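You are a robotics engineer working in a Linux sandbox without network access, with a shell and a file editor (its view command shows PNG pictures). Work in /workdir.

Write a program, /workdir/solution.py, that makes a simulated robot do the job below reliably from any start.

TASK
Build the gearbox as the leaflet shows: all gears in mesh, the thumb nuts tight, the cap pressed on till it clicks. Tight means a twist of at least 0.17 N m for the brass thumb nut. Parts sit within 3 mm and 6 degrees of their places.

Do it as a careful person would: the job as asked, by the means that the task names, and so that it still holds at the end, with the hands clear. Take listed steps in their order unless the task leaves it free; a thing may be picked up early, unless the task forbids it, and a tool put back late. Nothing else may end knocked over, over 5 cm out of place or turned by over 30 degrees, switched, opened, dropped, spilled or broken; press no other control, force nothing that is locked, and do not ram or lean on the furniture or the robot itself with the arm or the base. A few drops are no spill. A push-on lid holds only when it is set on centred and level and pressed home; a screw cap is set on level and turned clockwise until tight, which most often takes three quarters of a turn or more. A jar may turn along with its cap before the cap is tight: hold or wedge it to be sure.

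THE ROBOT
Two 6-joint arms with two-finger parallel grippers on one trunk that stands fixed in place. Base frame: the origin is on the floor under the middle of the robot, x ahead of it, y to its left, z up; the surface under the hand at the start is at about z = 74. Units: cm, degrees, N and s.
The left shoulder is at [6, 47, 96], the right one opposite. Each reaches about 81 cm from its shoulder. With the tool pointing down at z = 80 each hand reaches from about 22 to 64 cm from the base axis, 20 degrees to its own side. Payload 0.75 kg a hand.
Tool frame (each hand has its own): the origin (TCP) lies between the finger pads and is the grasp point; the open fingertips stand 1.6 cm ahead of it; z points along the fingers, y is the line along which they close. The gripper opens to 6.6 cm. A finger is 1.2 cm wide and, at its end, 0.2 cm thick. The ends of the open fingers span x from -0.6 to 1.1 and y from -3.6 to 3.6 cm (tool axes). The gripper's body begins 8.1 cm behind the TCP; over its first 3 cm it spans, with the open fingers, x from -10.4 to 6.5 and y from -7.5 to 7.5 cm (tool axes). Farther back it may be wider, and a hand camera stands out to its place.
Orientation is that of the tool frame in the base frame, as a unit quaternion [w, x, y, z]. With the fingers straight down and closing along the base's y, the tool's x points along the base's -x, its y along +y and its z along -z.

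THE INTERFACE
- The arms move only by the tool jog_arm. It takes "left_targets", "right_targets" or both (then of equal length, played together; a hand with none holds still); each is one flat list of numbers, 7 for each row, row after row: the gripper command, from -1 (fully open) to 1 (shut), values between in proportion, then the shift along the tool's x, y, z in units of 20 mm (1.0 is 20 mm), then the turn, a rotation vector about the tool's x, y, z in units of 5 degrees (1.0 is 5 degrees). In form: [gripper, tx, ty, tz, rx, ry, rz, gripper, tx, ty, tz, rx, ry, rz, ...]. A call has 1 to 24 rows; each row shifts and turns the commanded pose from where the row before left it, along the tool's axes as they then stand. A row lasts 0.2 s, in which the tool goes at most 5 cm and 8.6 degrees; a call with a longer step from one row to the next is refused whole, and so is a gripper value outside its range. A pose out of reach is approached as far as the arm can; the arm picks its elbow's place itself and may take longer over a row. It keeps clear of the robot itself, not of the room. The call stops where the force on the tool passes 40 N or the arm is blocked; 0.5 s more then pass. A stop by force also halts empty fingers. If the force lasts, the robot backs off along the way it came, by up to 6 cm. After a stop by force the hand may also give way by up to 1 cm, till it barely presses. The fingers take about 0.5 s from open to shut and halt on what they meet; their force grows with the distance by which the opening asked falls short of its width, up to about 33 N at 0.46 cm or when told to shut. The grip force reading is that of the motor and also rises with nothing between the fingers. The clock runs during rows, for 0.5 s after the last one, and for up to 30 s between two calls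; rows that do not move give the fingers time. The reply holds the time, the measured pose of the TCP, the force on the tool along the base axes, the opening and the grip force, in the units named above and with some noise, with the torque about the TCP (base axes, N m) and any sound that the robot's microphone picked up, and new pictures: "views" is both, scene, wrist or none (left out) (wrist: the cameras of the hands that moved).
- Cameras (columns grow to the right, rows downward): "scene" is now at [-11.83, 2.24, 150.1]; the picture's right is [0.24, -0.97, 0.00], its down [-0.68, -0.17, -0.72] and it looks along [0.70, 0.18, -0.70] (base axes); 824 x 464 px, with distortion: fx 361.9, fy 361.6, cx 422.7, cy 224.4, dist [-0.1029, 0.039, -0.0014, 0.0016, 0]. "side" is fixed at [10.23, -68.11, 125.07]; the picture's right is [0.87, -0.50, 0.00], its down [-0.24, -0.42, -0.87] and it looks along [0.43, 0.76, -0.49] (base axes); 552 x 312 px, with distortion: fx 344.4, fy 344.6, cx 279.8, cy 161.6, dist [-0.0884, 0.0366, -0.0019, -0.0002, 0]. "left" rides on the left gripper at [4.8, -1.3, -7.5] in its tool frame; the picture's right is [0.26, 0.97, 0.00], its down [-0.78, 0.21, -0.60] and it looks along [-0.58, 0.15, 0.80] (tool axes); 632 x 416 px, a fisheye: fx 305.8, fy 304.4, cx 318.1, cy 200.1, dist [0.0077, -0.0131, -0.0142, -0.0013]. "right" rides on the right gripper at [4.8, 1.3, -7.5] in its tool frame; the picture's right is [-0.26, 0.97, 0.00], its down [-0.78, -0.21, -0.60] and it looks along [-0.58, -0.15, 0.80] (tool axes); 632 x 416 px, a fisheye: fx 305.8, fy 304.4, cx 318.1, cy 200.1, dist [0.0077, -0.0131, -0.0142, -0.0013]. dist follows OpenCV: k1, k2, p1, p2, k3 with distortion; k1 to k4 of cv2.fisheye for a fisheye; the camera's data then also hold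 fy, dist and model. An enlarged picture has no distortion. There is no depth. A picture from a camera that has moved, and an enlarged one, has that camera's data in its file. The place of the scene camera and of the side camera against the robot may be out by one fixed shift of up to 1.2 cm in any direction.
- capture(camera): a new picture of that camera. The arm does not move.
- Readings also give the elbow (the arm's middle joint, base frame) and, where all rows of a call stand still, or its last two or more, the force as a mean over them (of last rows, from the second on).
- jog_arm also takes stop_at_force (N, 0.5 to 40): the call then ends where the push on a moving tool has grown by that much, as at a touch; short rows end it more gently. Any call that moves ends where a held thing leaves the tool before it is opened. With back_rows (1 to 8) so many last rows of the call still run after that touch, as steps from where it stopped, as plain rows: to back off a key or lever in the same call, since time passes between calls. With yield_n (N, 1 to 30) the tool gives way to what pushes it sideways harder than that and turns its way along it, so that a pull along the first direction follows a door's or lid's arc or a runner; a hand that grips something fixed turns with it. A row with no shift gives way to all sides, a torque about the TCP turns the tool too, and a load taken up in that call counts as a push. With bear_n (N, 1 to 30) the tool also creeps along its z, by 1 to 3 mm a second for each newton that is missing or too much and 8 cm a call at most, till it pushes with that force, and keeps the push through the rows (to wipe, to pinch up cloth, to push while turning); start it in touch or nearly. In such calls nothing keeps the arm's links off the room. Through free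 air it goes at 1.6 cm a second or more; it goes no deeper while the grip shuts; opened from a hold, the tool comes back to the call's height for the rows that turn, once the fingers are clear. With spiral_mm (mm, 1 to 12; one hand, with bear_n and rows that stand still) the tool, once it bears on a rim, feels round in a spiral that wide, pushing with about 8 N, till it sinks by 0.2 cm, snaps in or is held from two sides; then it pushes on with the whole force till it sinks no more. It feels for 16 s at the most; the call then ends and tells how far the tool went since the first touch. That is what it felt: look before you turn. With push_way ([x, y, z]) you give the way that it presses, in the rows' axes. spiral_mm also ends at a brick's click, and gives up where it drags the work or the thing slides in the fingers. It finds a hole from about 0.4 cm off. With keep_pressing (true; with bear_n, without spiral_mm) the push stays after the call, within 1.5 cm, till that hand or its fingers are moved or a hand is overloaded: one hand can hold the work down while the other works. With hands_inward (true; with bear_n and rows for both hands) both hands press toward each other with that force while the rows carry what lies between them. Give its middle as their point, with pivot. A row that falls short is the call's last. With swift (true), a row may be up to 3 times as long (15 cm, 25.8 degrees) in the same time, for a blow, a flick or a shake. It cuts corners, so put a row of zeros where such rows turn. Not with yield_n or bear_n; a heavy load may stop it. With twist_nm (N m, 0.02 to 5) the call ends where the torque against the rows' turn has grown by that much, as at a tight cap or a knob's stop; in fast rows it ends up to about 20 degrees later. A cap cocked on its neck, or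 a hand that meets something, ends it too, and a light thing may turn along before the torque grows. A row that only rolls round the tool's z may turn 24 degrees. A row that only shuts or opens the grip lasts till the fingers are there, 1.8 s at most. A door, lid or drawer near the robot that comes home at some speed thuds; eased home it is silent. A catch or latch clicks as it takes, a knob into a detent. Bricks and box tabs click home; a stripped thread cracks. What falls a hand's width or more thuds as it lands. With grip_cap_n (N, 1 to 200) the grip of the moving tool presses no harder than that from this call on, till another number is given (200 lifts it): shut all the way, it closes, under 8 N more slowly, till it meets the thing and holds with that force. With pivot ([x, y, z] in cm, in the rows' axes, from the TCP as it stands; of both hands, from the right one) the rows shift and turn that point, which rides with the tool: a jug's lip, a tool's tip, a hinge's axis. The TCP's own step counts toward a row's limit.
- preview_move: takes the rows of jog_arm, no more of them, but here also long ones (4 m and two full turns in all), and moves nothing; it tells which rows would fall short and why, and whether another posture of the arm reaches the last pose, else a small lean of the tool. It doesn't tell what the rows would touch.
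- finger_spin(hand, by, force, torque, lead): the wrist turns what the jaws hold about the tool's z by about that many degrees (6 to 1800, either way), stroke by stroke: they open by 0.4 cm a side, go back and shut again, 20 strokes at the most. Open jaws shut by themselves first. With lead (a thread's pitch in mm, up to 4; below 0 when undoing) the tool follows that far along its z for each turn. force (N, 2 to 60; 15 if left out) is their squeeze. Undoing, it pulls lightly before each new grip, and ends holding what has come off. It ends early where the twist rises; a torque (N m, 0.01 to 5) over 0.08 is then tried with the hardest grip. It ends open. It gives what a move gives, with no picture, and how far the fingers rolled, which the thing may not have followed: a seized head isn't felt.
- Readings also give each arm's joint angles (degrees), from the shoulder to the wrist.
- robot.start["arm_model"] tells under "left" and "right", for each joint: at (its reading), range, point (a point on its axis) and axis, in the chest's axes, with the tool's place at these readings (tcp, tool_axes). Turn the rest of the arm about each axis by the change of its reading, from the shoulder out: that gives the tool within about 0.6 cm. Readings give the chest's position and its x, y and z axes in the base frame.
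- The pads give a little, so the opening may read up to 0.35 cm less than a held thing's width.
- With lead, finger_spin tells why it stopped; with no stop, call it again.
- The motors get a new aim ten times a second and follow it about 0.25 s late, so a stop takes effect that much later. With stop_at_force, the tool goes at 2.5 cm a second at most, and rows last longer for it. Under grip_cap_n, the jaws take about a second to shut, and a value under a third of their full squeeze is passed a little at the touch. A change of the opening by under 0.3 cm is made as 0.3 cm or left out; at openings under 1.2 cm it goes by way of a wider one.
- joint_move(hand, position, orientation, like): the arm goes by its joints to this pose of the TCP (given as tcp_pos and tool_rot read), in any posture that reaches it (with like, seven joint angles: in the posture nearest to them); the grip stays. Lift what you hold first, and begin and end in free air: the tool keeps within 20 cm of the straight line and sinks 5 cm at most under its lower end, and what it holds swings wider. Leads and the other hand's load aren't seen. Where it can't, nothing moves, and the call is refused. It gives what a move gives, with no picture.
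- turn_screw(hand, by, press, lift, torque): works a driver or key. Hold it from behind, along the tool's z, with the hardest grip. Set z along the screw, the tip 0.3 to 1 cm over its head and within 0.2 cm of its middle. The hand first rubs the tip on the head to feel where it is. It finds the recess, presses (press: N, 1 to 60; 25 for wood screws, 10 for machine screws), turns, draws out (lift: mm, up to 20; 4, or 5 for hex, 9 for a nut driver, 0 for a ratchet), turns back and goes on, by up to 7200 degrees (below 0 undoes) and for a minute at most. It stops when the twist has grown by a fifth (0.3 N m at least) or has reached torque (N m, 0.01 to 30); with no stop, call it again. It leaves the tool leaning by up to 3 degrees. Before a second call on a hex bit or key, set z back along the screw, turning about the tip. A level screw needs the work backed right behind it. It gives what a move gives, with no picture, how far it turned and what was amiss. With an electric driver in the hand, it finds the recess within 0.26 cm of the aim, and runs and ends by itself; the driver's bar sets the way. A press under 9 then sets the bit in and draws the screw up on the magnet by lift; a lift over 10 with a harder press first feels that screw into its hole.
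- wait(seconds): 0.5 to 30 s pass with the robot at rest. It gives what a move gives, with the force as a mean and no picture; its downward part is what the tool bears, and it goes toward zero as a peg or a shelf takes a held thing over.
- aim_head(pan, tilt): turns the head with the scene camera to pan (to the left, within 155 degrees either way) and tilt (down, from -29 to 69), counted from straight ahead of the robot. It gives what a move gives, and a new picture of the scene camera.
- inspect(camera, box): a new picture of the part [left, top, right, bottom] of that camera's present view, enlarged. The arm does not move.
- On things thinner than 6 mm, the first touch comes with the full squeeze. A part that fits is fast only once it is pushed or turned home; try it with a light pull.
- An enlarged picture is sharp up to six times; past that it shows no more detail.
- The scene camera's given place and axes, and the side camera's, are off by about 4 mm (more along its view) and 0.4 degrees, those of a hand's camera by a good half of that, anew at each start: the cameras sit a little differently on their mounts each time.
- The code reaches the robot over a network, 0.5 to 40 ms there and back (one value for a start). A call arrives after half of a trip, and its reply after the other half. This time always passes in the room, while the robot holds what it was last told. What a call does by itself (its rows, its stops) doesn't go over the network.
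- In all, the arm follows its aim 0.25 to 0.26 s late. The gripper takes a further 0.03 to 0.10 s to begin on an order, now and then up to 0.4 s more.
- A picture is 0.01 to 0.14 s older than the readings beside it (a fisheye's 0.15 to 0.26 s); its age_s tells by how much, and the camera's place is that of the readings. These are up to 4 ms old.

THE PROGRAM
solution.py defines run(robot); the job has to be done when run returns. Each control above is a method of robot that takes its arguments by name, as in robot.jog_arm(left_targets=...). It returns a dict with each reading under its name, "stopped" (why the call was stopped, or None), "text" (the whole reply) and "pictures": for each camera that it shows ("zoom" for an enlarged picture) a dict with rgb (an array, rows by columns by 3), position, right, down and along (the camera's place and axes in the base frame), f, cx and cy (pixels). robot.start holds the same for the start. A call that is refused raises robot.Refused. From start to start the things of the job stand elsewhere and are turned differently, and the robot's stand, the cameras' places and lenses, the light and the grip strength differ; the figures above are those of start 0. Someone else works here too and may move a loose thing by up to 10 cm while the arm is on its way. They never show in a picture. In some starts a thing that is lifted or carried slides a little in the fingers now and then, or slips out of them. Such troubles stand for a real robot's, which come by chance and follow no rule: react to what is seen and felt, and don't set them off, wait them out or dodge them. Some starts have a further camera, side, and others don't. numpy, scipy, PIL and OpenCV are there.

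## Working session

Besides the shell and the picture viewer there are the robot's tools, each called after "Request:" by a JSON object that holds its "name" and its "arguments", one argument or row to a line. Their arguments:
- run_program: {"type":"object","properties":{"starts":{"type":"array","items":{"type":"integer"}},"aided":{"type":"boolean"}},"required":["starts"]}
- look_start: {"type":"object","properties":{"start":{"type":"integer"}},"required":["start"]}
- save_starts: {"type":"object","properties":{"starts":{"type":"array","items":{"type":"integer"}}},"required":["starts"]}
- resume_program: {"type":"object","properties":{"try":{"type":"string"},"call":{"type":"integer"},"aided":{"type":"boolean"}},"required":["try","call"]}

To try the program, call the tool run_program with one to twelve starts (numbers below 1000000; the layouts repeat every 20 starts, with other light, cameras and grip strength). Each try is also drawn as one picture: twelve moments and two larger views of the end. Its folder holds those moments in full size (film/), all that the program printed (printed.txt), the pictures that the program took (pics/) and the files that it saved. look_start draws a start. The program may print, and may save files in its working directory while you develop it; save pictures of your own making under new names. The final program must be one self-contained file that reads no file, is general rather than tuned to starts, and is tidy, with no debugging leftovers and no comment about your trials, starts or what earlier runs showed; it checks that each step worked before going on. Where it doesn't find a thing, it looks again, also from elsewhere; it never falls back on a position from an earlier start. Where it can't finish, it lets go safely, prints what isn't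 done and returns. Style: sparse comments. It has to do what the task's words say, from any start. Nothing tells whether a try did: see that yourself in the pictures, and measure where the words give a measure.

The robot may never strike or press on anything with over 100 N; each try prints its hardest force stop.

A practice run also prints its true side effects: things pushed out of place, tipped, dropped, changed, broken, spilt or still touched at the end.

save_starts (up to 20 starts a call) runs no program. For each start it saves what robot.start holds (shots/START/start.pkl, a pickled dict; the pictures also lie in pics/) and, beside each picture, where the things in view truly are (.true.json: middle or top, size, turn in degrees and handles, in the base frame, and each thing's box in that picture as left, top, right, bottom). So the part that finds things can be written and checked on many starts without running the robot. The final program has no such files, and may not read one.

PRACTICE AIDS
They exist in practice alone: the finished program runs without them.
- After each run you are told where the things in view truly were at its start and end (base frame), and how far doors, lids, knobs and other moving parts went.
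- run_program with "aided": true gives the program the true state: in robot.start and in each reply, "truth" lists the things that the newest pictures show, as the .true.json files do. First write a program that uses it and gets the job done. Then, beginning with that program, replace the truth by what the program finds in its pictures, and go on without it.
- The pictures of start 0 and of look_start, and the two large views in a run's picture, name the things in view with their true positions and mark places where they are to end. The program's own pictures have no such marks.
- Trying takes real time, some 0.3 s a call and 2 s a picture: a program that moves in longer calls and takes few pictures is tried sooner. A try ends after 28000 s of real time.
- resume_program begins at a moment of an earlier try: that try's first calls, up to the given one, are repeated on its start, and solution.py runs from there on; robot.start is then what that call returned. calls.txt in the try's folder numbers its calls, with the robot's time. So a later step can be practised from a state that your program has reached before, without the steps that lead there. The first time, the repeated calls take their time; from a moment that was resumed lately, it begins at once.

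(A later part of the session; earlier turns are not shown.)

```bash
cd /workdir; sed -n 1,300p src/g_bench.py
```

```text
COUNTS = dict(ring=1, cover=1, sun=1, crank=1, planet=3, bearing=4, cap=1, nut=3)
WIDTHS = dict(bearing=2.2, ring=1.43, planet=2.2, sun=1.9, cover=1.58, nut=2.35, crank=2.6, cap=2.0)
PINCH = np.array([0.3, 0, TIP])
TABLE, PEDESTAL = 74.0, 1.2
HEAD_AIMS = ((0, 55), (14, 50), (-14, 50))
LEANS = (0, 7, 14, 20, 25, 30)
PLATFORM = np.array([(x, y, z + 4 * (abs(y) > 38)) for y in np.arange(-60, 60, 1.5)
                     for x, z in ((17.6, 79), (17.6, 81), (17.6, 83.4), (15.6, 83.4), (13, 83.4), (10, 83.4))])
Plan = namedtuple('Plan', 'cost arm hand width target')


def grips(kind):
    """Where the fingertips may take a part, as poses in its frame; they close along y."""
    if kind == 'ring':
        return [pose(5.885 * heading(a) + 0.45 * Z, yaw=a + side) for a in range(5, 360, 10) for side in (90, -90)]
    if kind == 'cover':
        return [pose(2.5 * heading(a) + 1.3 * Z, yaw=a + side) for a in (0, 120, 240) for side in (0, 180)]
    if kind == 'crank':
        return [pose(0.15 * Z, yaw=side + a) for side in (0, 180) for a in (0, 15, -15)]
    height = dict(bearing=0.05, planet=1.35, sun=3.4, nut=0.25, cap=0.25)[kind]
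    return [pose(height * Z, yaw=a) for a in range(0, 360, 15)]


def holds(kind):
    """The grips of a part, each with its width and a surcharge; the crank's knob serves where its hub is hemmed in."""
    knob = [(T, 1.48, 4) for T in turns(pose((5, 0, 1.9)), 0) if kind == 'crank']
    return [(grip, WIDTHS[kind], 0) for grip in grips(kind)] + knob


def depth(shape, grip):
    """How far the fingertips come down beside a part on their last, slanting stretch."""
    near = np.linalg.norm(shape.points[:, :2] - grip[:2, 3], axis=1) < 1.5
    return min(shape.points[near, 2].max() - grip[2, 3], 1.8)


def hand_on(grip, lean):
    return grip @ pose(0.4 * abs(np.sin(np.radians(lean))) * Z, tool_down(0, lean)) @ pose(-PINCH)


def hand_across(point, yaw, lean):
    """The tool's pose for holding a fallen part with the fingertips a little past `point`."""
    return pose(point, tool_down(yaw, lean)) @ pose(0.45 * Z - PINCH)


def tool_yaw(T):
    return bearing_of(T[:3, 1]) - 90


def turns(T, period):
    return [T @ pose(yaw=a) for a in range(0, 360, period or 15)]


def effort(distance):
    """Roughly how awkward it is to work that far from a shoulder."""
    return (np.maximum(distance - 52, 0) / 8) ** 2 + np.maximum(distance - 63, 0) ** 2 / 2


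def cheapest(option):
    return option[0]


def outside(outline, points):
    """How far points lie outside the convex hull of an outline, seen from above."""
    sides = ConvexHull(outline[:, :2]).equations
    return (points[:, :2] @ sides[:, :2].T + sides[:, 2]).max(1)


class Part:
    """A part and its pose: on the table while loose, on the base once fitted."""

    def __init__(self, kind, T):
        self.kind, self.T, self.origin, self.shape = kind, T, T, SHAPES[kind]

    @property
    def place(self):
        return self.T[:3, 3]

    @property
    def middle(self):
        return apply(self.T, self.shape.middle + Z * self.shape.height / 2)

    @property
    def points(self):
        return apply(self.T, self.shape.points[::3])


class Bench:
    """What lies where, and how the arms get about, look, take and let go."""

    def __init__(self, robot):
        self.robot = robot
        self.arms = [Arm(robot, 'left'), Arm(robot, 'right')]
        self.arms[0].partner, self.arms[1].partner = self.arms[::-1]
        self.loose, self.fitted, self.shunned = [], [], []
        self.clutter = self.strip = np.zeros((0, 3))
        self.rig = self.busy = self.top = self.load = self.pending = self.seat = self.head_error = self.errand = None

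    @property
    def table(self):
        return self.rig.base[2, 3]

    @property
    def assembly(self):
        return alone('base') + [(part.shape, part.T) for part in self.fitted]

    @property
    def landmarks(self):
        """The assembly, with only those edges that keep their places on the base."""
        return alone('base') + [(LANDMARKS[part.kind], part.T) for part in self.fitted]

    def of_kind(self, kind):
        return [part for part in self.fitted if part.kind == kind]

    def assembly_points(self):
        return np.vstack([apply(self.rig.base @ T, shape.points[::2]) for shape, T in self.assembly])

    def surroundings(self, skip=None):
        return np.vstack([PLATFORM, self.clutter] + [part.points for part in self.loose if part is not skip])

    def obstacles(self, skip=None):
        pending = [apply(self.rig.base, self.pending.points)] if self.pending and not skip else []
        return np.vstack([self.assembly_points(), self.surroundings(skip)] + pending)

    def rest_pose(self, arm):
        return pose((20, np.sign(arm.chain.shoulder[1]) * 40, 105), tool_down(0))

    def use(self, arm):
        """Clears the other arm out of the way."""
        if self.busy not in (None, arm):
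            self.travel(self.busy, self.rest_pose(self.busy))
        self.busy = arm

    def start(self):
        """Finds the base, learns the errors of both arms on it and surveys the table."""
        for arm in self.arms:
            arm.jump(self.rest_pose(arm))
        self.busy = None
        for aim in HEAD_AIMS:
            view = panorama(self.robot, *aim)
            found = Chart(view, TABLE).find('base', 1)
            if found:
                break
        else:
            raise Setback('the base is not to be seen')
        self.rig = Rig(self.arms, found[0])
        for arm in self.arms:
            self.calibrate(arm)
        self.use(None)
        view = panorama(self.robot, *aim)
        self.head_error = self.rig.base @ inv(self.find_base(view).T)
        self.survey(view)

    def calibrate(self, arm):
        self.use(arm)
        arm.grip, middle, seen = -0.3, self.rig.base[:3, 3] + Z, 0
        azimuth = arm.azimuth(middle)
        for turn, lean in [(0, 25), (35, 24), (-35, 24), (0, 6)] * 2:
            poses = [pose(middle - back * heading(azimuth + 0.6 * turn) + 14 * Z, tool_down(azimuth + turn, lean))
                     for back in range(7, 30)]
            arm.move(min(poses, key=lambda T: arm.stretch(T) > 56))
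            seen += self.rig.see_base(arm, arm.look(middle, 11), self.assembly) is not None
            if seen == 4:
                break
        else:
            raise Setback('the hand camera does not find the base')
        arm.open(2.4)
        self.rig.see_fingers(arm, arm.look(apply(arm.tool, (0.3, 0, 0.5)), 3.2))
        log('calibrated', arm.side, seen, round(self.rig.fit.support, 2), arm.error, self.rig.state[30:])  #dbg

    def find_base(self, view):
        """Fits the base, with what is on it, to a picture of the head camera."""
        base, sigma = self.rig.base, [1, 1, 1 if self.head_error is None else 0.1, 0.3, 0.3, 5]

        def around(T, turn, reach):
            guesses = [T @ pose(yaw=a) for a in range(-turn, turn + 1, 3)]
            return view.crop(T[:3, 3], 12 + reach).locate(self.assembly, guesses, reach, sigma, level=True, keep=6)

        near, far = around(base, 3, 2.5), around(base, 60, 12)
        if max(near.support, far.support) < 0.45:
            far = best_of(around(pose((x, y, 0)) @ base, 90, 8) for x in (-13, 0, 13) for y in (-26, -13, 0, 13, 26))
        if far.support > near.support + 0.05:
            far = best_of([far, around(far.T, 180, 2.5)])
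        log(' find_base', near.support, far.support, difference(near.T, base), difference(far.T, base))  #dbg
        return far if far.support > near.support + 0.05 else near

    def survey(self, view=None, aim=HEAD_AIMS[0]):
        """Finds the base and all that lies loose on the table."""
        if view is None:
            self.use(None)
            view = panorama(self.robot, *aim)
        view.T = self.head_error @ view.T
        fit = self.find_base(view)
        moved = difference(fit.T, self.rig.base)
        if fit.support > 0.3 and (norm(moved[:2]) > 0.7 or abs(moved[5]) > 2):
            self.rig.state[30:] += moved[[0, 1, 2, 5]] * (1, 1, 0, 1)
            self.rig.loosen(0.5, 2)
        chart, self.loose = Chart(view, self.table), []
        taken = [(self.rig.base[:3, 3], 7.5)]
        for kind, count in COUNTS.items():
            count -= len(self.of_kind(kind))
            for T in chart.find(kind, count, PEDESTAL * (kind == 'bearing'), taken) if count else []:
                self.loose.append(Part(kind, T))
                taken.append((T[:3, 3], min(SHAPES[kind].radius, 2) + 0.5))
        known = [self.assembly_points()] + [part.points for part in self.loose]
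        stand = [np.r_[p, self.table] for part in self.loose if part.kind == 'bearing' for p in circle(2.3, part.place, 8)]
        if len(stand) > len(self.strip):
            self.strip = np.array(stand)
        if self.top is None:
            self.top = chart.raster([np.vstack(known)], 0)
        area = chart.raster([np.vstack([chart.cells[self.top] + (0, y) for y in (0, 22)])], 1)
        self.clutter = chart.clutter(known + [self.strip], area)
        self.chart = chart
        log('survey', [(p.kind, p.place[:2].round(1).tolist()) for p in self.loose])  #dbg

    def clearance(self, T, solids, points):
        near = points[np.abs(points[:, :2] - T[:2, 3]).max(1) < 20]
        P = apply(inv(T), near[near[:, 2] > min(apply(T, s.corners)[:, 2].min() for s in solids) - 0.05])
        return min(solid.distance(P).min() for solid in solids) if len(P) else 9.0

    def strain(self, arm, T, gap, points):
        """How awkward a pose of the tool is: far out, twisted, close to things or like one that has just failed."""
        stretch = arm.stretch(T)
        if stretch > 59 or abs(wrap(tool_yaw(T) - arm.azimuth(T[:3, 3]))) > 140:
            return np.inf
        swivel, bend, roll = arm.chain.wrist(T)
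        if swivel > 75 or bend < 13 or roll > 150:
            return np.inf
        room = self.clearance(T, hand_solids(round(gap, 1)), points)
        posture = max(stretch - 53, 0) ** 2 / 8 + (max(25 - bend, 0) / 8) ** 2 + (swivel / 90) ** 2 + 0.3 * (roll / 90) ** 2
        failed = sum(max(1.6 - norm(rotvec(inv(T) @ S)) / 25, 0) for other, S in self.shunned
                     if other is arm and norm(S[:3, 3] - T[:3, 3]) < 6.5)
        return posture + failed + 0.3 * max(1.5 - room, 0) + 8 * max(0.45 - room, 0) + 25 * max(0.12 - room, 0)

    def plan(self, part, targets):
        """The least awkward way to take a part and to bring it to one of the target poses."""
        points, known = self.obstacles(part), {}

        def strain(arm, T, gap):
            key = (arm.side, gap, np.rint(T * 50 + 0.123).astype(int).tobytes())
            if key not in known:
                known[key] = self.strain(arm, T, gap, points)
            return known[key]

        best = Plan(np.inf, None, None, None, None)
        for arm, lean, (grip, width, surcharge) in product(self.arms, LEANS, holds(part.kind)):
            hand = hand_on(grip, lean)
            first = surcharge + 0.6 * (lean / 20) ** 2 + strain(arm, part.T @ hand, width + 1.3)
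            first += 4 * max(depth(part.shape, grip) * abs(arm.slope(part.place) @ (part.T @ hand)[:3, 1]) - 0.65, 0)
            for target in targets if first < best.cost else []:
                cost = first + strain(arm, target @ hand, width + 0.7)
                if cost < best.cost:
                    best = Plan(cost, arm, hand, width, target)
        return best

    def travel(self, arm, goal):
        """Up, across and down to `goal`, no higher than needed."""
        start, points, self.errand = arm.tool, self.obstacles(self.load), (arm, goal)
        solids = hand_solids(round(max(arm.gap, 3.3 * (1 - arm.grip)), 1))
        if self.load:
            edges = self.load.shape.points
            solids = solids + [Solid(apply(arm.held, np.vstack([edges, edges * (1, 1, 0)])[::3]))]
        a, b = (wrap(tool_yaw(T) - arm.azimuth(T[:3, 3])) for T in (start, goal))
        swing = b - a + wrap(arm.azimuth(goal[:3, 3]) - arm.azimuth(start[:3, 3]))
        untwisted = pose(goal[:3, 3], rot(-swing * Z) @ goal[:3, :3])
        way = []
        for share in np.linspace(0, 1, 4 * int(max(norm(goal[:3, 3] - start[:3, 3]) / 3.4, abs(swing) / 7.2)) + 5):
            T = between(start, untwisted, share)
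            way.append(pose(T[:3, 3], rot(share * swing * Z) @ T[:3, :3]))
        for level in min(start[2, 3], goal[2, 3]) + np.arange(0, 30, 1.0):
            raised = [pose(max(level - T[2, 3], 0) * Z) @ T for T in way]
            if all(self.clearance(pose(-1.4 * Z) @ T, solids, points) > 0.9 for T in raised[::-1]):
                break
        log(' travel', arm.side, goal[:3, 3], 'level', round(level, 1))  #dbg
        arm.move(raised[0], *raised[::4], goal)

    def see_base(self, arm, others=()):
        self.rig.loosen(0.3, 1.5)
        view = arm.look(self.rig.base[:3, 3] + 2.5 * Z, 7.5)
        before = self.rig.base  #dbg
        support = self.rig.see_base(arm, view, self.landmarks, others)
        log(' base', support, difference(self.rig.base, before)[[0, 1, 5]])  #dbg
        snap('base', view, self.landmarks, self.rig.base, others)  #dbg
        if support is None:
            raise Setback('the base is not where it was')
        return view

    def spot(self, arm, part):
        """Measures a loose part with the hand camera."""
        shape, period = part.shape, PERIODS[part.kind]
        view = arm.look(apply(part.T, shape.middle + Z * shape.height / 2), max(shape.radius, shape.height / 2) + 1.6)
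        guesses = [part.T @ pose(yaw=a) for a in (np.arange(-12, 13, 2) if period else [0])]
        if part.kind == 'bearing':
            head = self.chart.view
            guesses = [pose(head.on_level(head.project(part.place), self.table + foot)) for foot in (0, PEDESTAL)]
        sigma = [0.5, 0.5, 0.15, 0.3, 0.3, 4 if period else 0.01]
        fit = view.locate(alone(part.kind), guesses, 1.5, sigma, level=True, keep=4)
        log(' spot', part.kind, round(fit.support, 2), difference(fit.T, part.T))  #dbg
        snap('spot', view, alone(part.kind), fit.T)  #dbg
```

```bash
cd /workdir; sed -n 301,540p src/g_bench.py
```

```text
        if fit.support < 0.4:
            raise Setback(f'the {part.kind} is not where it was')
        part.T = pose(fit.T[:3, 3], yaw=yaw_of(fit.T))

    def take(self, arm, goal, width, height=1.1):
        """Brings the tool down to `goal` and closes the fingers on something that wide."""
        for _ in range(2):
            arm.line_up(goal, PINCH, 0.09, height)
            if -0.3 < arm.dip(goal, PINCH, 0.2, -0.05) < 0.4:
                break
        if arm.over(goal, PINCH) > 0.4:
            raise Setback('the fingers do not get down')
        arm.shut()
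        log(' gap', arm.gap, (apply(arm.tool, PINCH) - apply(goal, PINCH)) * 10)  #dbg
        if not -0.5 < arm.gap - width < 0.35:
            raise Setback('the fingers missed')

    def pick(self, part, plan):
        arm, width = plan.arm, plan.width
        log('PICK', part.kind, part.place, 'cost', plan.cost, arm.side, 'lean', tilt_of(-plan.hand), 'stretch', arm.stretch(part.T @ plan.hand), arm.stretch(plan.target @ plan.hand))  #dbg
        self.use(arm)
        roomy = self.clearance(part.T @ plan.hand, hand_solids(round(width + 2.2, 1)), self.obstacles(part)) > 0.6
        arm.grip = 1 - (width + (2.2 if roomy else 1.3)) / 3.3
        self.travel(arm, pose(4.5 * Z) @ part.T @ plan.hand)
        self.spot(arm, part)
        self.take(arm, part.T @ plan.hand, width, np.clip(part.shape.layers[0].z1 + 0.5, 1.2, 1.9))
        self.grasped(plan, part)
        arm.move(pose(2.5 * Z) @ arm.tool, pace=1.5)

    def grasped(self, plan, part):
        plan.arm.held = inv(plan.arm.tool) @ part.T
        plan.arm.held[1, 3] = inv(plan.hand)[1, 3]
        self.load = part

    def in_hand(self, arm):
        """Measures how the load sits in the fingers."""
        kind, shape = self.load.kind, self.load.shape
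        middle = apply(arm.tool @ arm.held, shape.middle + Z * shape.height / 2)
        view = arm.look(middle, max(shape.radius, shape.height / 2) + 0.8)
        swings = [(0, a, 0) for a in (-8, -4, 0, 4, 8)] + [(a, 0, 0) for a in (-6, -3, 3, 6)]
        guesses = [arm.tool @ pose(PINCH, rot(swing)) @ pose(-PINCH) @ arm.held for swing in swings]
        guesses += [arm.tool @ arm.held @ pose(yaw=a) for a in (-12, -8, -4, 4, 8, 12) if PERIODS[kind]]
        sigma = [0.2, 0.2, 0.15, 3, 3, 4 if PERIODS[kind] else 0.01]
        fit = view.locate(alone(kind), guesses, 0.6, sigma, keep=5)
        if fit.support < 0.47:
            swings = self.rig.random.normal(size=(300, 3)) * (4, 14, 6)
            guesses = [arm.tool @ pose(PINCH, rot(swing)) @ pose(-PINCH) @ arm.held for swing in swings]
            other = view.locate(alone(kind), guesses, 1.2, np.multiply(sigma, 2), keep=15)
            fit = other if other.support > fit.support + 0.04 else fit
        log(' hand', kind, round(fit.support, 2), arm.gap, difference(inv(arm.tool) @ fit.T, arm.held))  #dbg
        snap('hand', view, alone(kind), fit.T)  #dbg
        if fit.support < 0.35:
            raise Setback(f'the {kind} has slipped')
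        turn = yaw_of(inv(arm.tool @ arm.held) @ fit.T)
        arm.held = inv(arm.tool) @ fit.T @ pose(yaw=wrap(turn, PERIODS[kind] or 1) - turn)

    def release(self, arm):
        self.load = None
        arm.relax()
        arm.open(arm.gap + 1.0)
        arm.rise(4.5)

    def put_down(self, arm, T):
        part = self.load
        self.travel(arm, pose(2 * Z) @ T @ inv(arm.held))
        with suppress(Setback):
            self.in_hand(arm)
        if tilt_of(arm.tool @ arm.held) > 6:
            arm.move(pose(2 * Z) @ T @ inv(arm.held), pace=1.5)
        arm.lower(pose(-0.1 * Z) @ T @ inv(arm.held), arm.held[:3, 3], 6, 0.6, np.inf)
        rest = arm.tool @ arm.held
        part.T = pose(np.r_[rest[:2, 3], self.table], yaw=yaw_of(rest))
        self.release(arm)

    def free_spots(self, part, goal, keep_off=(), count=5):
        """Bare places from which a part is easily brought to `goal`, the best first, as a cost and the poses that fit."""
        chart, shape, cells = self.chart, part.shape, self.chart.cells.reshape(-1, 2)
        room = cKDTree(np.vstack([self.obstacles(part), self.strip])[:, :2]).query(cells, distance_upper_bound=5)[0]
        room = np.min([room] + [outside(outline, cells) for outline in keep_off], 0).reshape(chart.SIZE)
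        usable = cv2.erode(np.uint8(chart.bare), np.ones((5, 5), np.uint8))
        usable &= cv2.dilate(np.uint8(self.top), np.ones((25, 25), np.uint8))
        room = np.where(usable, room, 0)
        spots = chart.cells[::4, ::4][room[::4, ::4] > 1.2]
        ways = [pose(yaw=yaw_of(part.T) + a) @ pose(-shape.middle) for a in range(0, 360, 15)]
        outline = shape.points[ConvexHull(shape.points[:, :2]).vertices] - shape.middle
        area = np.vstack([outline * k for k in (0.35, 0.7, 1)]) + shape.middle
        rooms = np.array([chart.at(room, spots[:, None] + apply(T, area)[:, :2]).min(1) for T in ways])
        there = np.min([effort(np.maximum(arm.distance(spots), arm.distance(part.place))) for arm in self.arms], 0)
        onward = np.min([effort(np.maximum(arm.distance(spots), arm.distance(goal))) for arm in self.arms], 0)
        cost = there + onward + np.maximum(4.5 - rooms.max(0), 0) ** 2 / 5 + np.maximum(28 - spots[:, 0], 0) / 4
        cost += np.linalg.norm(spots - part.place[:2], axis=1) / 40
        best, chosen = [], []
        for k in np.argsort(cost):
            if rooms[:, k].max() > 1.0 and len(best) < count and all(norm(spots[k] - other) > 3 for other in chosen):
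                least, spot = max(1.0, min(rooms[:, k].max() - 1, 2.5)), pose(np.r_[spots[k], self.table])
                best.append((cost[k], [spot @ T for T, r in zip(ways, rooms[:, k]) if r > least]))
                chosen.append(spots[k])
        return best

    def relay(self, part, goal, keep_off=()):
        """Sets a part down where it is out of the way and in easy reach."""
        options = [(cost, self.plan(part, targets)) for cost, targets in self.free_spots(part, goal, keep_off)]
        cost, plan = min([(cost + plan.cost, plan) for cost, plan in options], key=cheapest, default=(np.inf, None))
        if cost > 30:
            return False
        log('RELAY', part.kind, plan.target[:2, 3], cost)  #dbg
        self.pick(part, plan)
        self.put_down(plan.arm, plan.target)
        return True

    def park(self, arm):
        """Sets the load down on the nearest bare place."""
        part, points = self.load, self.obstacles(self.load)
        origin, part.T = pose(np.r_[part.origin[:2, 3], self.table], yaw=yaw_of(part.origin)), arm.tool @ arm.held
        spots = self.free_spots(part, self.rig.base[:3, 3])
        spots.append((20 * (part.kind == 'bearing') + 2, turns(origin, PERIODS[part.kind])))
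        cost, T = min([(cost + self.strain(arm, T @ inv(arm.held), arm.gap + 1, points), T)
                       for cost, targets in spots for T in targets], key=cheapest)
        if cost == np.inf:
            raise Setback(f'there is no place for the {part.kind}')
        self.put_down(arm, T)
        self.pending = None

    def see_fallen(self, arm, part, tilts, reach):
        """Measures how a part lies and gives its tilt."""
        middle = np.r_[part.middle[:2], self.table]
        view = arm.look(middle + Z, 5.5)
        fits = view.locate_fallen(part.kind, middle, reach, tilts)
        tilt = max(fits, key=lambda tilt: fits[tilt].support)
        log(' fallen', part.kind, {t: round(f.support, 2) for t, f in fits.items()}, fits[tilt].T[:3, 3], tilt_of(fits[tilt].T))  #dbg
        truth_near(part.kind, middle); snap('fallen_' + part.kind, view, [(WHOLE[part.kind], np.eye(4))], fits[tilt].T)  #dbg
        if fits[tilt].support < 0.33:
            raise Setback(f'the {part.kind} is not where it was')
        part.T = fits[tilt].T
        return tilt

    def inspect(self, part):
        """Brings a hand over a part that may have toppled and gives its tilt."""
        over, points = np.r_[part.middle[:2], self.table + 8.5], self.obstacles()
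        options = []
        for arm, turn, lean in product(self.arms, (0, 40, -40), LEANS):
            T = hand_on(pose(over, yaw=arm.azimuth(over) + turn), lean)
            options.append((self.strain(arm, T, 5, points) + (lean / 20) ** 2 + (arm is not self.busy), arm, T))
        cost, arm, T = min(options, key=cheapest)
        if cost > 30:
            raise Setback(f'the {part.kind} is out of reach')
        self.use(arm)
        arm.grip = -0.5
        self.travel(arm, T)
        return self.see_fallen(arm, part, (0,) + TOPPLES[part.kind].tilts, 3)

    def waist(self, kind, T):
        point = apply(T, TOPPLES[kind].waist)
        return np.r_[point[:2], max(point[2], self.table + 0.75)]

    def plan_turn(self, part, tilt, wanted):
        """How to take a part with the hand leaning one way and to set it down leaning the other."""
        kind, points, gap = part.kind, self.obstacles(part), TOPPLES[part.kind].width + 1.3
        yaws = [bearing_of(part.T[:3, 2]) + 90 * np.sign(tilt)] if tilt % 180 else range(0, 360, 30)
        yaws = [yaw_of(part.T)] if kind == 'crank' and not tilt else yaws  #dbg
        targets = [(cost, T) for cost, ways in self.free_spots(part, self.rig.base[:3, 3], count=12) for T in ways[::2]]
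        options = []
        for arm, side in product(self.arms, (90, -90)):
            sense = np.sign((wanted - tilt) * side)
            takes = [(self.strain(arm, hand_across(self.waist(kind, part.T), yaw + side, lean), gap, points), yaw + side, lean)
                     for yaw in yaws for lean in range(-35, 46, 10)]
            for last in (45, 35, 25) if sense > 0 else (-35, -25, -15):
                left = {lean: tilt + np.sign(side) * (last - lean) for _, _, lean in takes}
                first, yaw, lean = min([(c + abs(left[lean] - wanted) / 4, y, lean) for c, y, lean in takes], key=cheapest)
                for cost, T in targets if first < np.inf else []:
                    rest = pose(apply(T, part.shape.middle), T[:3, :3]) @ lying(kind, left[lean])
                    there = self.waist(kind, rest), yaw_of(T) + side
                    cost += first + self.strain(arm, hand_across(*there, last), gap, points)
                    if abs(left[lean] - wanted) > 40 and cost < np.inf:
                        cost += min(self.strain(arm, hand_across(*there, 5 - 40 * sense), gap, points), 8)
                    options.append((cost, arm, yaw, lean, hand_across(*there, last), rest))
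        return min(options, key=cheapest, default=[np.inf] * 6)

    def turn_over(self, part, tilt, wanted=0):
        cost, arm, yaw, lean, goal, rest = self.plan_turn(part, tilt, wanted)
        if cost > 70:
            raise Setback(f'the {part.kind} cannot be set upright')
        log('TURN', part.kind, tilt, 'cost', cost, arm.side, 'yaw', yaw, 'lean', lean, 'to', tilt_of(rest), rest[:3, 3], arm.chain.wrist(hand_across(self.waist(part.kind, part.T), yaw, lean)), arm.chain.wrist(goal))  #dbg
        kind, width = part.kind, TOPPLES[part.kind].width
        self.use(arm)
        arm.grip = 1 - (width + 1.8) / 3.3
        self.travel(arm, hand_across(self.waist(kind, part.T) + 4.5 * Z, yaw, lean))
        self.see_fallen(arm, part, [tilt], 1.2)
        self.take(arm, hand_across(self.waist(kind, part.T), yaw, lean), width, 1.9)
        arm.held, self.load, above = inv(arm.tool) @ part.T, part, self.waist(kind, part.T) + 5 * Z
        try:
            arm.move(hand_across(above, yaw, lean), hand_across(above, yaw, np.clip(lean, 0, 15)), pace=1.5)
            self.travel(arm, pose(2.5 * Z) @ goal)
            arm.lower(pose(-0.1 * Z) @ goal, PINCH, 3, 0.6, np.inf)
        finally:
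            part.T = arm.tool @ arm.held
            self.release(arm)

    def set_upright(self, part):
        for _ in range(7):
            tilt = self.inspect(part)
            if not tilt:
                part.T = pose(part.place, yaw=yaw_of(part.T))
                return
            self.turn_over(part, tilt)
        raise Setback(f'the {part.kind} does not stand')

    def back_off(self, arm, carrying):
        with suppress(Setback):
            arm.relax()
        if arm is self.busy and not carrying and arm.grip > 0.9:
            with suppress(Setback):
                arm.open(arm.gap + 0.8)
        away = (arm is not self.busy) * 4 * heading(bearing_of(arm.tool[:3, 3] - self.rig.base[:3, 3]))
        for pace in (1.5, 4.5, 4.5) if arm.tool[2, 3] < self.table + 14 else ():
            with suppress(Setback):
                arm.move(pose(max(pace - 0.2, 0) * Z) @ arm.tool, pose(6 * Z + away) @ arm.tool, pace=pace)
                break

    def withdraw(self):
        """Empties both hands and takes them away from the work, wherever they are."""
        for arm in sorted(self.arms, key=lambda arm: arm is self.busy):
            carrying = arm is self.busy and self.load is not None and arm.gap > WIDTHS[self.load.kind] / 2
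            if arm is self.busy and not carrying:
                self.load = None
            if self.rig and (carrying or norm(arm.tool[:3, 3] - self.rest_pose(arm)[:3, 3]) > 4):
                self.back_off(arm, carrying)
                if carrying:
                    self.park(arm)
                with suppress(Setback):
                    self.travel(arm, self.rest_pose(arm))
            arm.jump(self.rest_pose(arm))
        self.busy = None
```

```bash
cd /workdir; sed -n 1,290p src/h_job.py
```

```text
# The seat's height on the base; over it, where a part meets its guide, counts as entered, is let go and counts as home;
# how far it may stray on the way down; the opening and the height on the part for pressing it home.
Fitting = namedtuple('Fitting', 'seat entry entered release home stray press_gap press_height')
FITTINGS = dict(bearing=Fitting(1.33, 1.42, 1.1, 0.55, 0.17, 0.5, 1.25, 0.7),
                ring=Fitting(1.2, 2.5, 0.6, 0, 0.17, 0.6, 0.0, 1.19),
                planet=Fitting(1.3, 1.15, 0.45, 0, 0.23, 0.27, 1.2, 2.3),
                sun=Fitting(1.3, 1.25, 0.45, 0, 0.23, 0.25, 0.0, 7.2),
                cover=Fitting(2.5, 2.95, 1.6, 0, 0.17, 0.6, 3.0, 2.2),
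                nut=Fitting(4.7, 1.15, 0.85, 0.55, 0.3, 0.27, 0, 0),
                crank=Fitting(6.7, 1.05, 0.45, 0, 0.3, 0.5, 1.8, 0.95),
                cap=Fitting(7.7, 0.8, 0.55, 0.3, 0.05, 0.45, 0.7, 1.3))
FOOTPRINT = [np.c_[box(*limits), np.zeros(4)] for limits in ((-7.1, 7.1, -7.1, 7.1), (-10.1, -7, -2, 2))]
STEPS = ['bearing'] * 4 + ['ring'] + ['planet'] * 3 + ['sun', 'cover'] + ['nut'] * 3 + ['crank', 'cap']
PUSH_FITS = ('bearing', 'cap')
TIGHT, PITCH, NUT_GAP = 0.17, 0.1, 3.05


def leading_corner(T):
    """The point of the fingertips that touches first when the tool comes down at the pose T."""
    return PINCH - 0.5 * X * np.clip(T[2, 0] / 0.09, -1, 1)


def sweep(arm, stud, stroke):
    """Points around the space that a hand over `stud` takes up while it rolls between the two angles of `stroke`."""
    motor = polar(13.5, arm.azimuth(stud) - np.linspace(stroke[0] - 22, stroke[1] + 22, 30))
    rings = [(circle(r, n=48), z) for r, z in ((5, 4), (7, 6), (10, 8), (10, 10.5), (10, 13), (9, 16), (9, 19), (9, 23))]
    return stud + np.array([np.r_[p, z] for ring, z in rings + [(motor, z) for z in (10, 13, 16, 19)] for p in ring])


class Job(Bench):
    """The steps of the leaflet."""
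    phase, clicks, station = 30, 0, None

    @property
    def heard(self):
        return sum(arm.clicks for arm in self.arms)

    def swept(self, station):
        return [np.vstack([apply(self.rig.base, outline), apply(station, outline)]) for outline in FOOTPRINT]

    def in_the_way(self, station):
        areas = self.swept(station)
        return [part for part in self.loose if min(outside(area, part.points).min() for area in areas) < 1.2]

    def choose_station(self, anew):
        """A place for the base between the arms, where every stud can be reached from straight above."""
        base, fixed, options = self.rig.base, np.vstack([self.strip, self.clutter]), []
        front = self.chart.cells[self.top][:, 0].min()
        for place in [base[:3, 3]] + [(x, y, self.table) for x in range(32, 46) for y in range(-12, 13)]:
            station = pose(place, base[:3, :3])
            studs = np.min([arm.distance(apply(station, np.c_[STUDS, np.zeros(3)])) for arm in self.arms], 0)
            cost = 0.5 * effort(studs + 7).sum() + max(studs.max() - 56, 0) ** 2 + min(3 * max(abs(place[1]) - 2, 0), 15)
            shift = norm(station[:3, 3] - base[:3, 3])
            if anew and shift < 2:
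                continue
            far = [arm.distance(station[:3, 3]) for arm in self.arms]
            for part in self.loose:
                direct = min(effort(max(d, arm.distance(part.place))) for d, arm in zip(far, self.arms))
                cost += 0.4 * min(direct, 2.5 + effort(min(far)))
            cost += 10 * max(0.8 - min(outside(area, fixed).min() for area in self.swept(station)), 0)
            cost += sum(1.2 + 0.5 * part.shape.radius for part in self.in_the_way(station))
            options.append((cost + 3 * max(front + 6 - place[0], 0) + 0.08 * shift + 3.0 * (shift > 0), station))
        log('station', [(round(c, 1), T[:2, 3].round(1).tolist()) for c, T in sorted(options, key=cheapest)[:3]])  #dbg
        return min(options, key=cheapest)[1]

    def drag(self, station):
        """Tows the base by the post that leads the way or by the sun's shaft, or part of the way by its tab."""
        base, near, others = self.rig.base, self.obstacles(), self.surroundings()
        way = station[:3, 3] - base[:3, 3]
        handles = [(pose(np.r_[p, 2.2], yaw=a), 1.29, 1.0) for p in STUDS for a in range(0, 360, 15)]
        handles += [(pose((-9.6, 0, 1.8), yaw=a), 0.85, min(1, 4 / norm(way))) for a in (90, -90)]
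        handles += [(sun.T @ grip, WIDTHS['sun'], 1.0) for sun in self.of_kind('sun') for grip in turns(pose(4.6 * Z), 0)]
        options = []
        for grip, width, share in handles:
            lever = base[:3, :3] @ grip[:3, 3]
            skew = abs(np.cross(lever, way)[2]) / norm(way) / 4 + (lever @ way < -norm(way))
            for arm in self.arms:
                for lean in LEANS + (35, 40):
                    hand = hand_on(grip @ pose(lean / 60 * X), lean)
                    cost = skew + 0.4 * (lean / 20) ** 2 + self.strain(arm, base @ hand, width + 1.3, near)
                    if cost < 30:
                        cost += self.strain(arm, pose(share * way) @ base @ hand, width + 1.0, others)
                        options.append((cost, arm, hand, width, min(share, 7 / norm(way)) if lean > 14 else share))
        if not options:
            raise Setback('the base is out of reach')
        cost, arm, hand, width, share = min(options, key=cheapest)
        log('DRAG', cost, arm.side, 'lean', tilt_of(-hand), 'width', width, way)  #dbg
        self.use(arm)
        arm.grip = 1 - (width + 1.3) / 3.3
        self.travel(arm, pose(5.5 * Z) @ base @ hand)
        self.see_base(arm)
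        self.take(arm, self.rig.base @ hand, width)
        held, goal = inv(arm.tool) @ self.rig.base, pose(share * way) @ arm.tool
        self.rig.loosen(0.5, 5)
        try:
            arm.move(goal, pace=1.0)
            for _ in range(2):
                arm.shift((apply(goal, PINCH) - apply(arm.tool, PINCH)) * (1, 1, 0), 2)
        finally:
            self.rig.state[30:32] = (arm.tool @ held)[:2, 3]
        self.release(arm)
        self.see_base(arm)

    def place_base(self, anew=False):
        for _ in range(12):
            station = self.choose_station(anew)
            if norm(station[:3, 3] - self.rig.base[:3, 3]) < 0.1:
                self.station = station[:3, 3]
                return
            blockers = self.in_the_way(station)
            for part in sorted(blockers, key=lambda part: -part.shape.height):
                if not self.relay(part, station[:3, 3], self.swept(station)):
                    raise Setback(f'there is no place for the {part.kind}')
            if not blockers:
                self.drag(station)
                anew = False
            self.survey()
        raise Setback('the base does not get within reach')

    def seats(self, kind):
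        """The poses on the base that the next part of this kind may take."""
        places, yaw, period = [(0, 0)], 0, PERIODS[kind]
        if kind == 'bearing':
            places = PINS
        elif kind == 'planet':
            places, yaw = PINS[1:], 15 - 3 * yaw_of(self.of_kind('ring')[0].T)
        elif kind == 'sun':
            phases = [15 - yaw_of(planet.T) for planet in self.of_kind('planet')]
            yaw, period = phases[0] + np.mean([wrap(phase - phases[0], 30) for phase in phases]), 30
        elif kind == 'cover':
            yaw = 30
        elif kind == 'nut':
            places = STUDS
        elif kind in ('crank', 'cap'):
            sun = self.of_kind('sun')[0].T
            places, yaw, period = [apply(sun, 6.5 * Z)[:2]], yaw_of(sun) + self.phase, 60 if kind == 'crank' else 0
        vacant = [p for p in places if all(norm(part.place[:2] - p) > 1 for part in self.of_kind(kind))]
        return [T for p in vacant for T in turns(pose(np.r_[p, FITTINGS[kind].seat], yaw=yaw), period)]

    def fetch(self, kind):
        """Picks up the next part of a kind and holds it over its seat. Gives the arm and that seat."""
        targets = [self.rig.base @ seat for seat in self.seats(kind)]
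        for aim in HEAD_AIMS:
            if not any(part.kind == kind for part in self.loose):
                self.survey(aim=aim)
        parts = [part for part in self.loose if part.kind == kind]
        if not parts:
            raise Setback(f'no {kind} is to be seen')
        part = min(parts, key=lambda part: norm(part.place - self.rig.base[:3, 3]))
        goal = min(targets, key=lambda T: norm(T[:3, 3] - part.place))[:3, 3]
        for bound in (3.5, 7, 12, np.inf):
            plan = self.plan(part, targets)
            log('plan', kind, plan.cost)  #dbg
            if plan.cost < bound + 2 * (kind == 'ring') or bound == np.inf or not self.relay(part, goal):
                break
        if plan.cost > 15:
            raise Setback(f'the {kind} is out of reach')
        seat = inv(self.rig.base) @ plan.target
        self.pick(part, plan)
        clear = FITTINGS[kind].entry + 2.4
        if kind in ('ring', 'cover', 'crank'):
            clear = max(clear, self.height() - seat[2, 3] + 1.5)
        self.travel(plan.arm, pose(clear * Z) @ plan.target @ inv(plan.arm.held))
        return plan.arm, seat

    def height(self):
        return max(T[2, 3] + shape.height for shape, T in self.assembly)

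    def measure(self, view, part, extra=(), lifts=()):
        """Fits a part that is on the base, perhaps lifted or cocked, to the picture. Gives the share of its edges found."""
        base, period = self.rig.base, PERIODS[part.kind]
        others = [(shape, base @ T) for shape, T in self.assembly if T is not part.T] + list(extra)

        def best(guesses, *sigma):
            fits = [view.refine(alone(part.kind), T, sigma + (5 if period else 0.01,), others) for T in guesses]
            return max(fits, key=lambda fit: fit.support)

        raised = [base @ pose(lift * Z) @ part.T for lift in lifts or [0]]
        sways = [0.24 * heading(a) for a in range(0, 360, 60) if part.kind in ('crank', 'cap')]
        turned = [pose(yaw=a) for a in (np.linspace(-1, 1, 5) * min(0.4 * period, 12) if period else [0])]
        guesses = [T @ turn for T in raised for turn in turned] + [T @ pose(sway) for T in raised for sway in sways]
        play = 0.1 if sways else 0.05
        fit = best(guesses, play, play, 0.5 if lifts else 0.03, 30 * play, 30 * play)
        if lifts and fit.support < 0.5:
            cocked = [pose(R=rot(tilt * heading(a))) for tilt in (3.5, 8, 16) for a in range(0, 360, 60)]
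            other = best([T @ tilt for T in raised for tilt in cocked], 0.08, 0.08, 0.5, 4, 4)
            fit = other if other.support > fit.support + 0.04 else fit
        log(' measure', part.kind, fit.support, offset(inv(base @ part.T) @ fit.T))  #dbg
        snap('m' + part.kind, view, alone(part.kind), fit.T, others)  #dbg
        if fit.support > 0.3:
            part.T = inv(base) @ fit.T
        return fit.support

    def see_shaft(self):
        """Measures where the top of the sun's shaft is and, while it is bare, how its hexagon is turned."""
        sun, = self.of_kind('sun')
        self.revisit(Part('cap', pose(apply(sun.T, 6.4 * Z))))
        self.see_base(self.busy)
        T, shaft = self.rig.base @ sun.T, [(SHAFT, pose(-5.4 * Z))]
        cranks = [(crank.shape, self.rig.base @ crank.T) for crank in self.of_kind('crank')]
        view = self.busy.look(apply(T, 6.3 * Z), 2.0)
        guesses = [T @ pose(5.4 * Z, yaw=a) for a in ([0] if cranks else range(0, 60, 5))]
        fit = view.locate(shaft, guesses, 0.7, [0.1, 0.1, 0.03, 1, 1, 5], cranks, level=True, keep=6)
        log(' shaft', fit.support, offset(inv(guesses[0]) @ fit.T))  #dbg
        snap('shaft', view, shaft, fit.T, cranks)  #dbg
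        if fit.support > 0.3:
            top = inv(self.rig.base) @ fit.T
            sun.T = pose(np.r_[apply(top, Z)[:2], FITTINGS['sun'].seat], yaw=yaw_of(top))

    def aim(self, arm, seat):
        """Looks at the load and the base. Gives the load's seat and the tool's pose for it."""
        kind = self.load.kind
        self.in_hand(arm)
        load = [(self.load.shape, arm.tool @ arm.held)]
        view = self.see_base(arm, load)
        for mate in self.of_kind(dict(planet='ring', sun='planet').get(kind)):
            self.measure(view, mate, load)
        seat = min(self.seats(kind), key=lambda T: norm(difference(T, seat) * np.repeat([20, 1], 3)))
        goal = self.rig.base @ seat @ inv(arm.held)
        if tilt_of(inv(arm.tool) @ goal) > 12 and self.strain(arm, goal, arm.gap + 0.7, self.obstacles(self.load)) > 12:
            raise Setback(f'the {kind} has turned in the fingers')
        return seat, goal

    def draw_back(self, arm, height):
        """Lifts the load off the base. A push fit that brings the base along is set down again, and False is given."""
        low = arm.tool
        arm.relax()
        arm.rise(height)
        try:
            if self.load.kind in PUSH_FITS:
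                self.see_base(arm, [(self.load.shape, arm.tool @ arm.held)])
        except Setback:
            log(' STUCK')  #dbg
            arm.lower(low, arm.held[:3, 3], 6, 0.6, np.inf)
            return False
        return True

    def insert(self, arm, seat):
        """Lowers the load onto its seat, drawing back and aiming anew where it does not enter."""
        kind = self.load.kind
        fitting = FITTINGS[kind]
        for tried in range(7):
            above, stray = arm.tool, fitting.stray + 0.01 * tried
            seat, goal = self.aim(arm, seat)
            foot, entry = arm.held[:3, 3], fitting.entry * Z
            if kind == 'cover' and tried % 2 == 0:
                entry = entry + self.rig.base[:3, :2] @ self.of_kind('sun')[0].place[:2] * 0.7
            elif kind == 'planet':
                entry = entry - self.rig.base[:3, :2] @ seat[:2, 3] * 0.015
            arm.line_up(pose(entry) @ goal, foot, 0.05)
            arm.dip(pose(entry) @ goal, foot, 0.08, 0.25)
            force, stride = (9, 0.3) if fitting.release else (6, 0.4)
            with suppress(Setback):
                arm.lower(pose(fitting.release * Z) @ goal, foot, force, stride, stray)
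            if arm.over(goal, foot) < fitting.entered and (arm.beside(goal, foot) < stray or not fitting.release):
                return seat
            log(' NOT IN')  #dbg
            self.phase += 20 * (kind == 'crank')
            if not self.draw_back(arm, above[2, 3] - arm.tool[2, 3]):
                return seat
        raise Setback(f'the {kind} does not go in')

    def press(self, arm, part, seat, beyond):
        """Presses a part home with the fingertips."""
        fitting, turned = FITTINGS[part.kind], pose(R=arm.tool[:3, :3])
        corner = leading_corner(turned)
        goal = pose(apply(self.rig.base @ seat, fitting.press_height * Z)) @ turned @ pose(-corner)
        lift = part.place[2] - seat[2, 3]
        arm.open(fitting.press_gap)
        self.travel(arm, pose(max(lift + 2.5, 4.5 * (part.kind == 'cover')) * Z) @ goal)
        arm.line_up(pose(lift * Z) @ goal, corner, 0.07)
        arm.dip(pose(lift * Z) @ goal, corner, 0.1, 0.05)
        with suppress(Setback):
            if arm.lower(pose(-beyond * Z) @ goal, corner, 27, 0.15, 0.28) < 0.15 and self.heard == self.clicks:
                arm.push(goal, corner, 18)
        log(' pressed', (apply(arm.tool, corner) - apply(goal, corner)) * 10)  #dbg
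        arm.relax()
        arm.rise(4.5)

    def check(self, arm, part, seat):
        """How far a part that has been let go stands above its seat; infinite if it is not there."""
        view, last = self.see_base(arm, [(part.shape, self.rig.base @ part.T)]), part.T
        part.T = seat.copy()
        support = self.measure(view, part, lifts=list(np.arange(0, FITTINGS[part.kind].entry + 0.2, 0.25)))
        truth(part.kind); log(' place', part.kind, part.place, tilt_of(part.T))  #dbg
        if support < 0.3:
            part.T = last
            return np.inf
```

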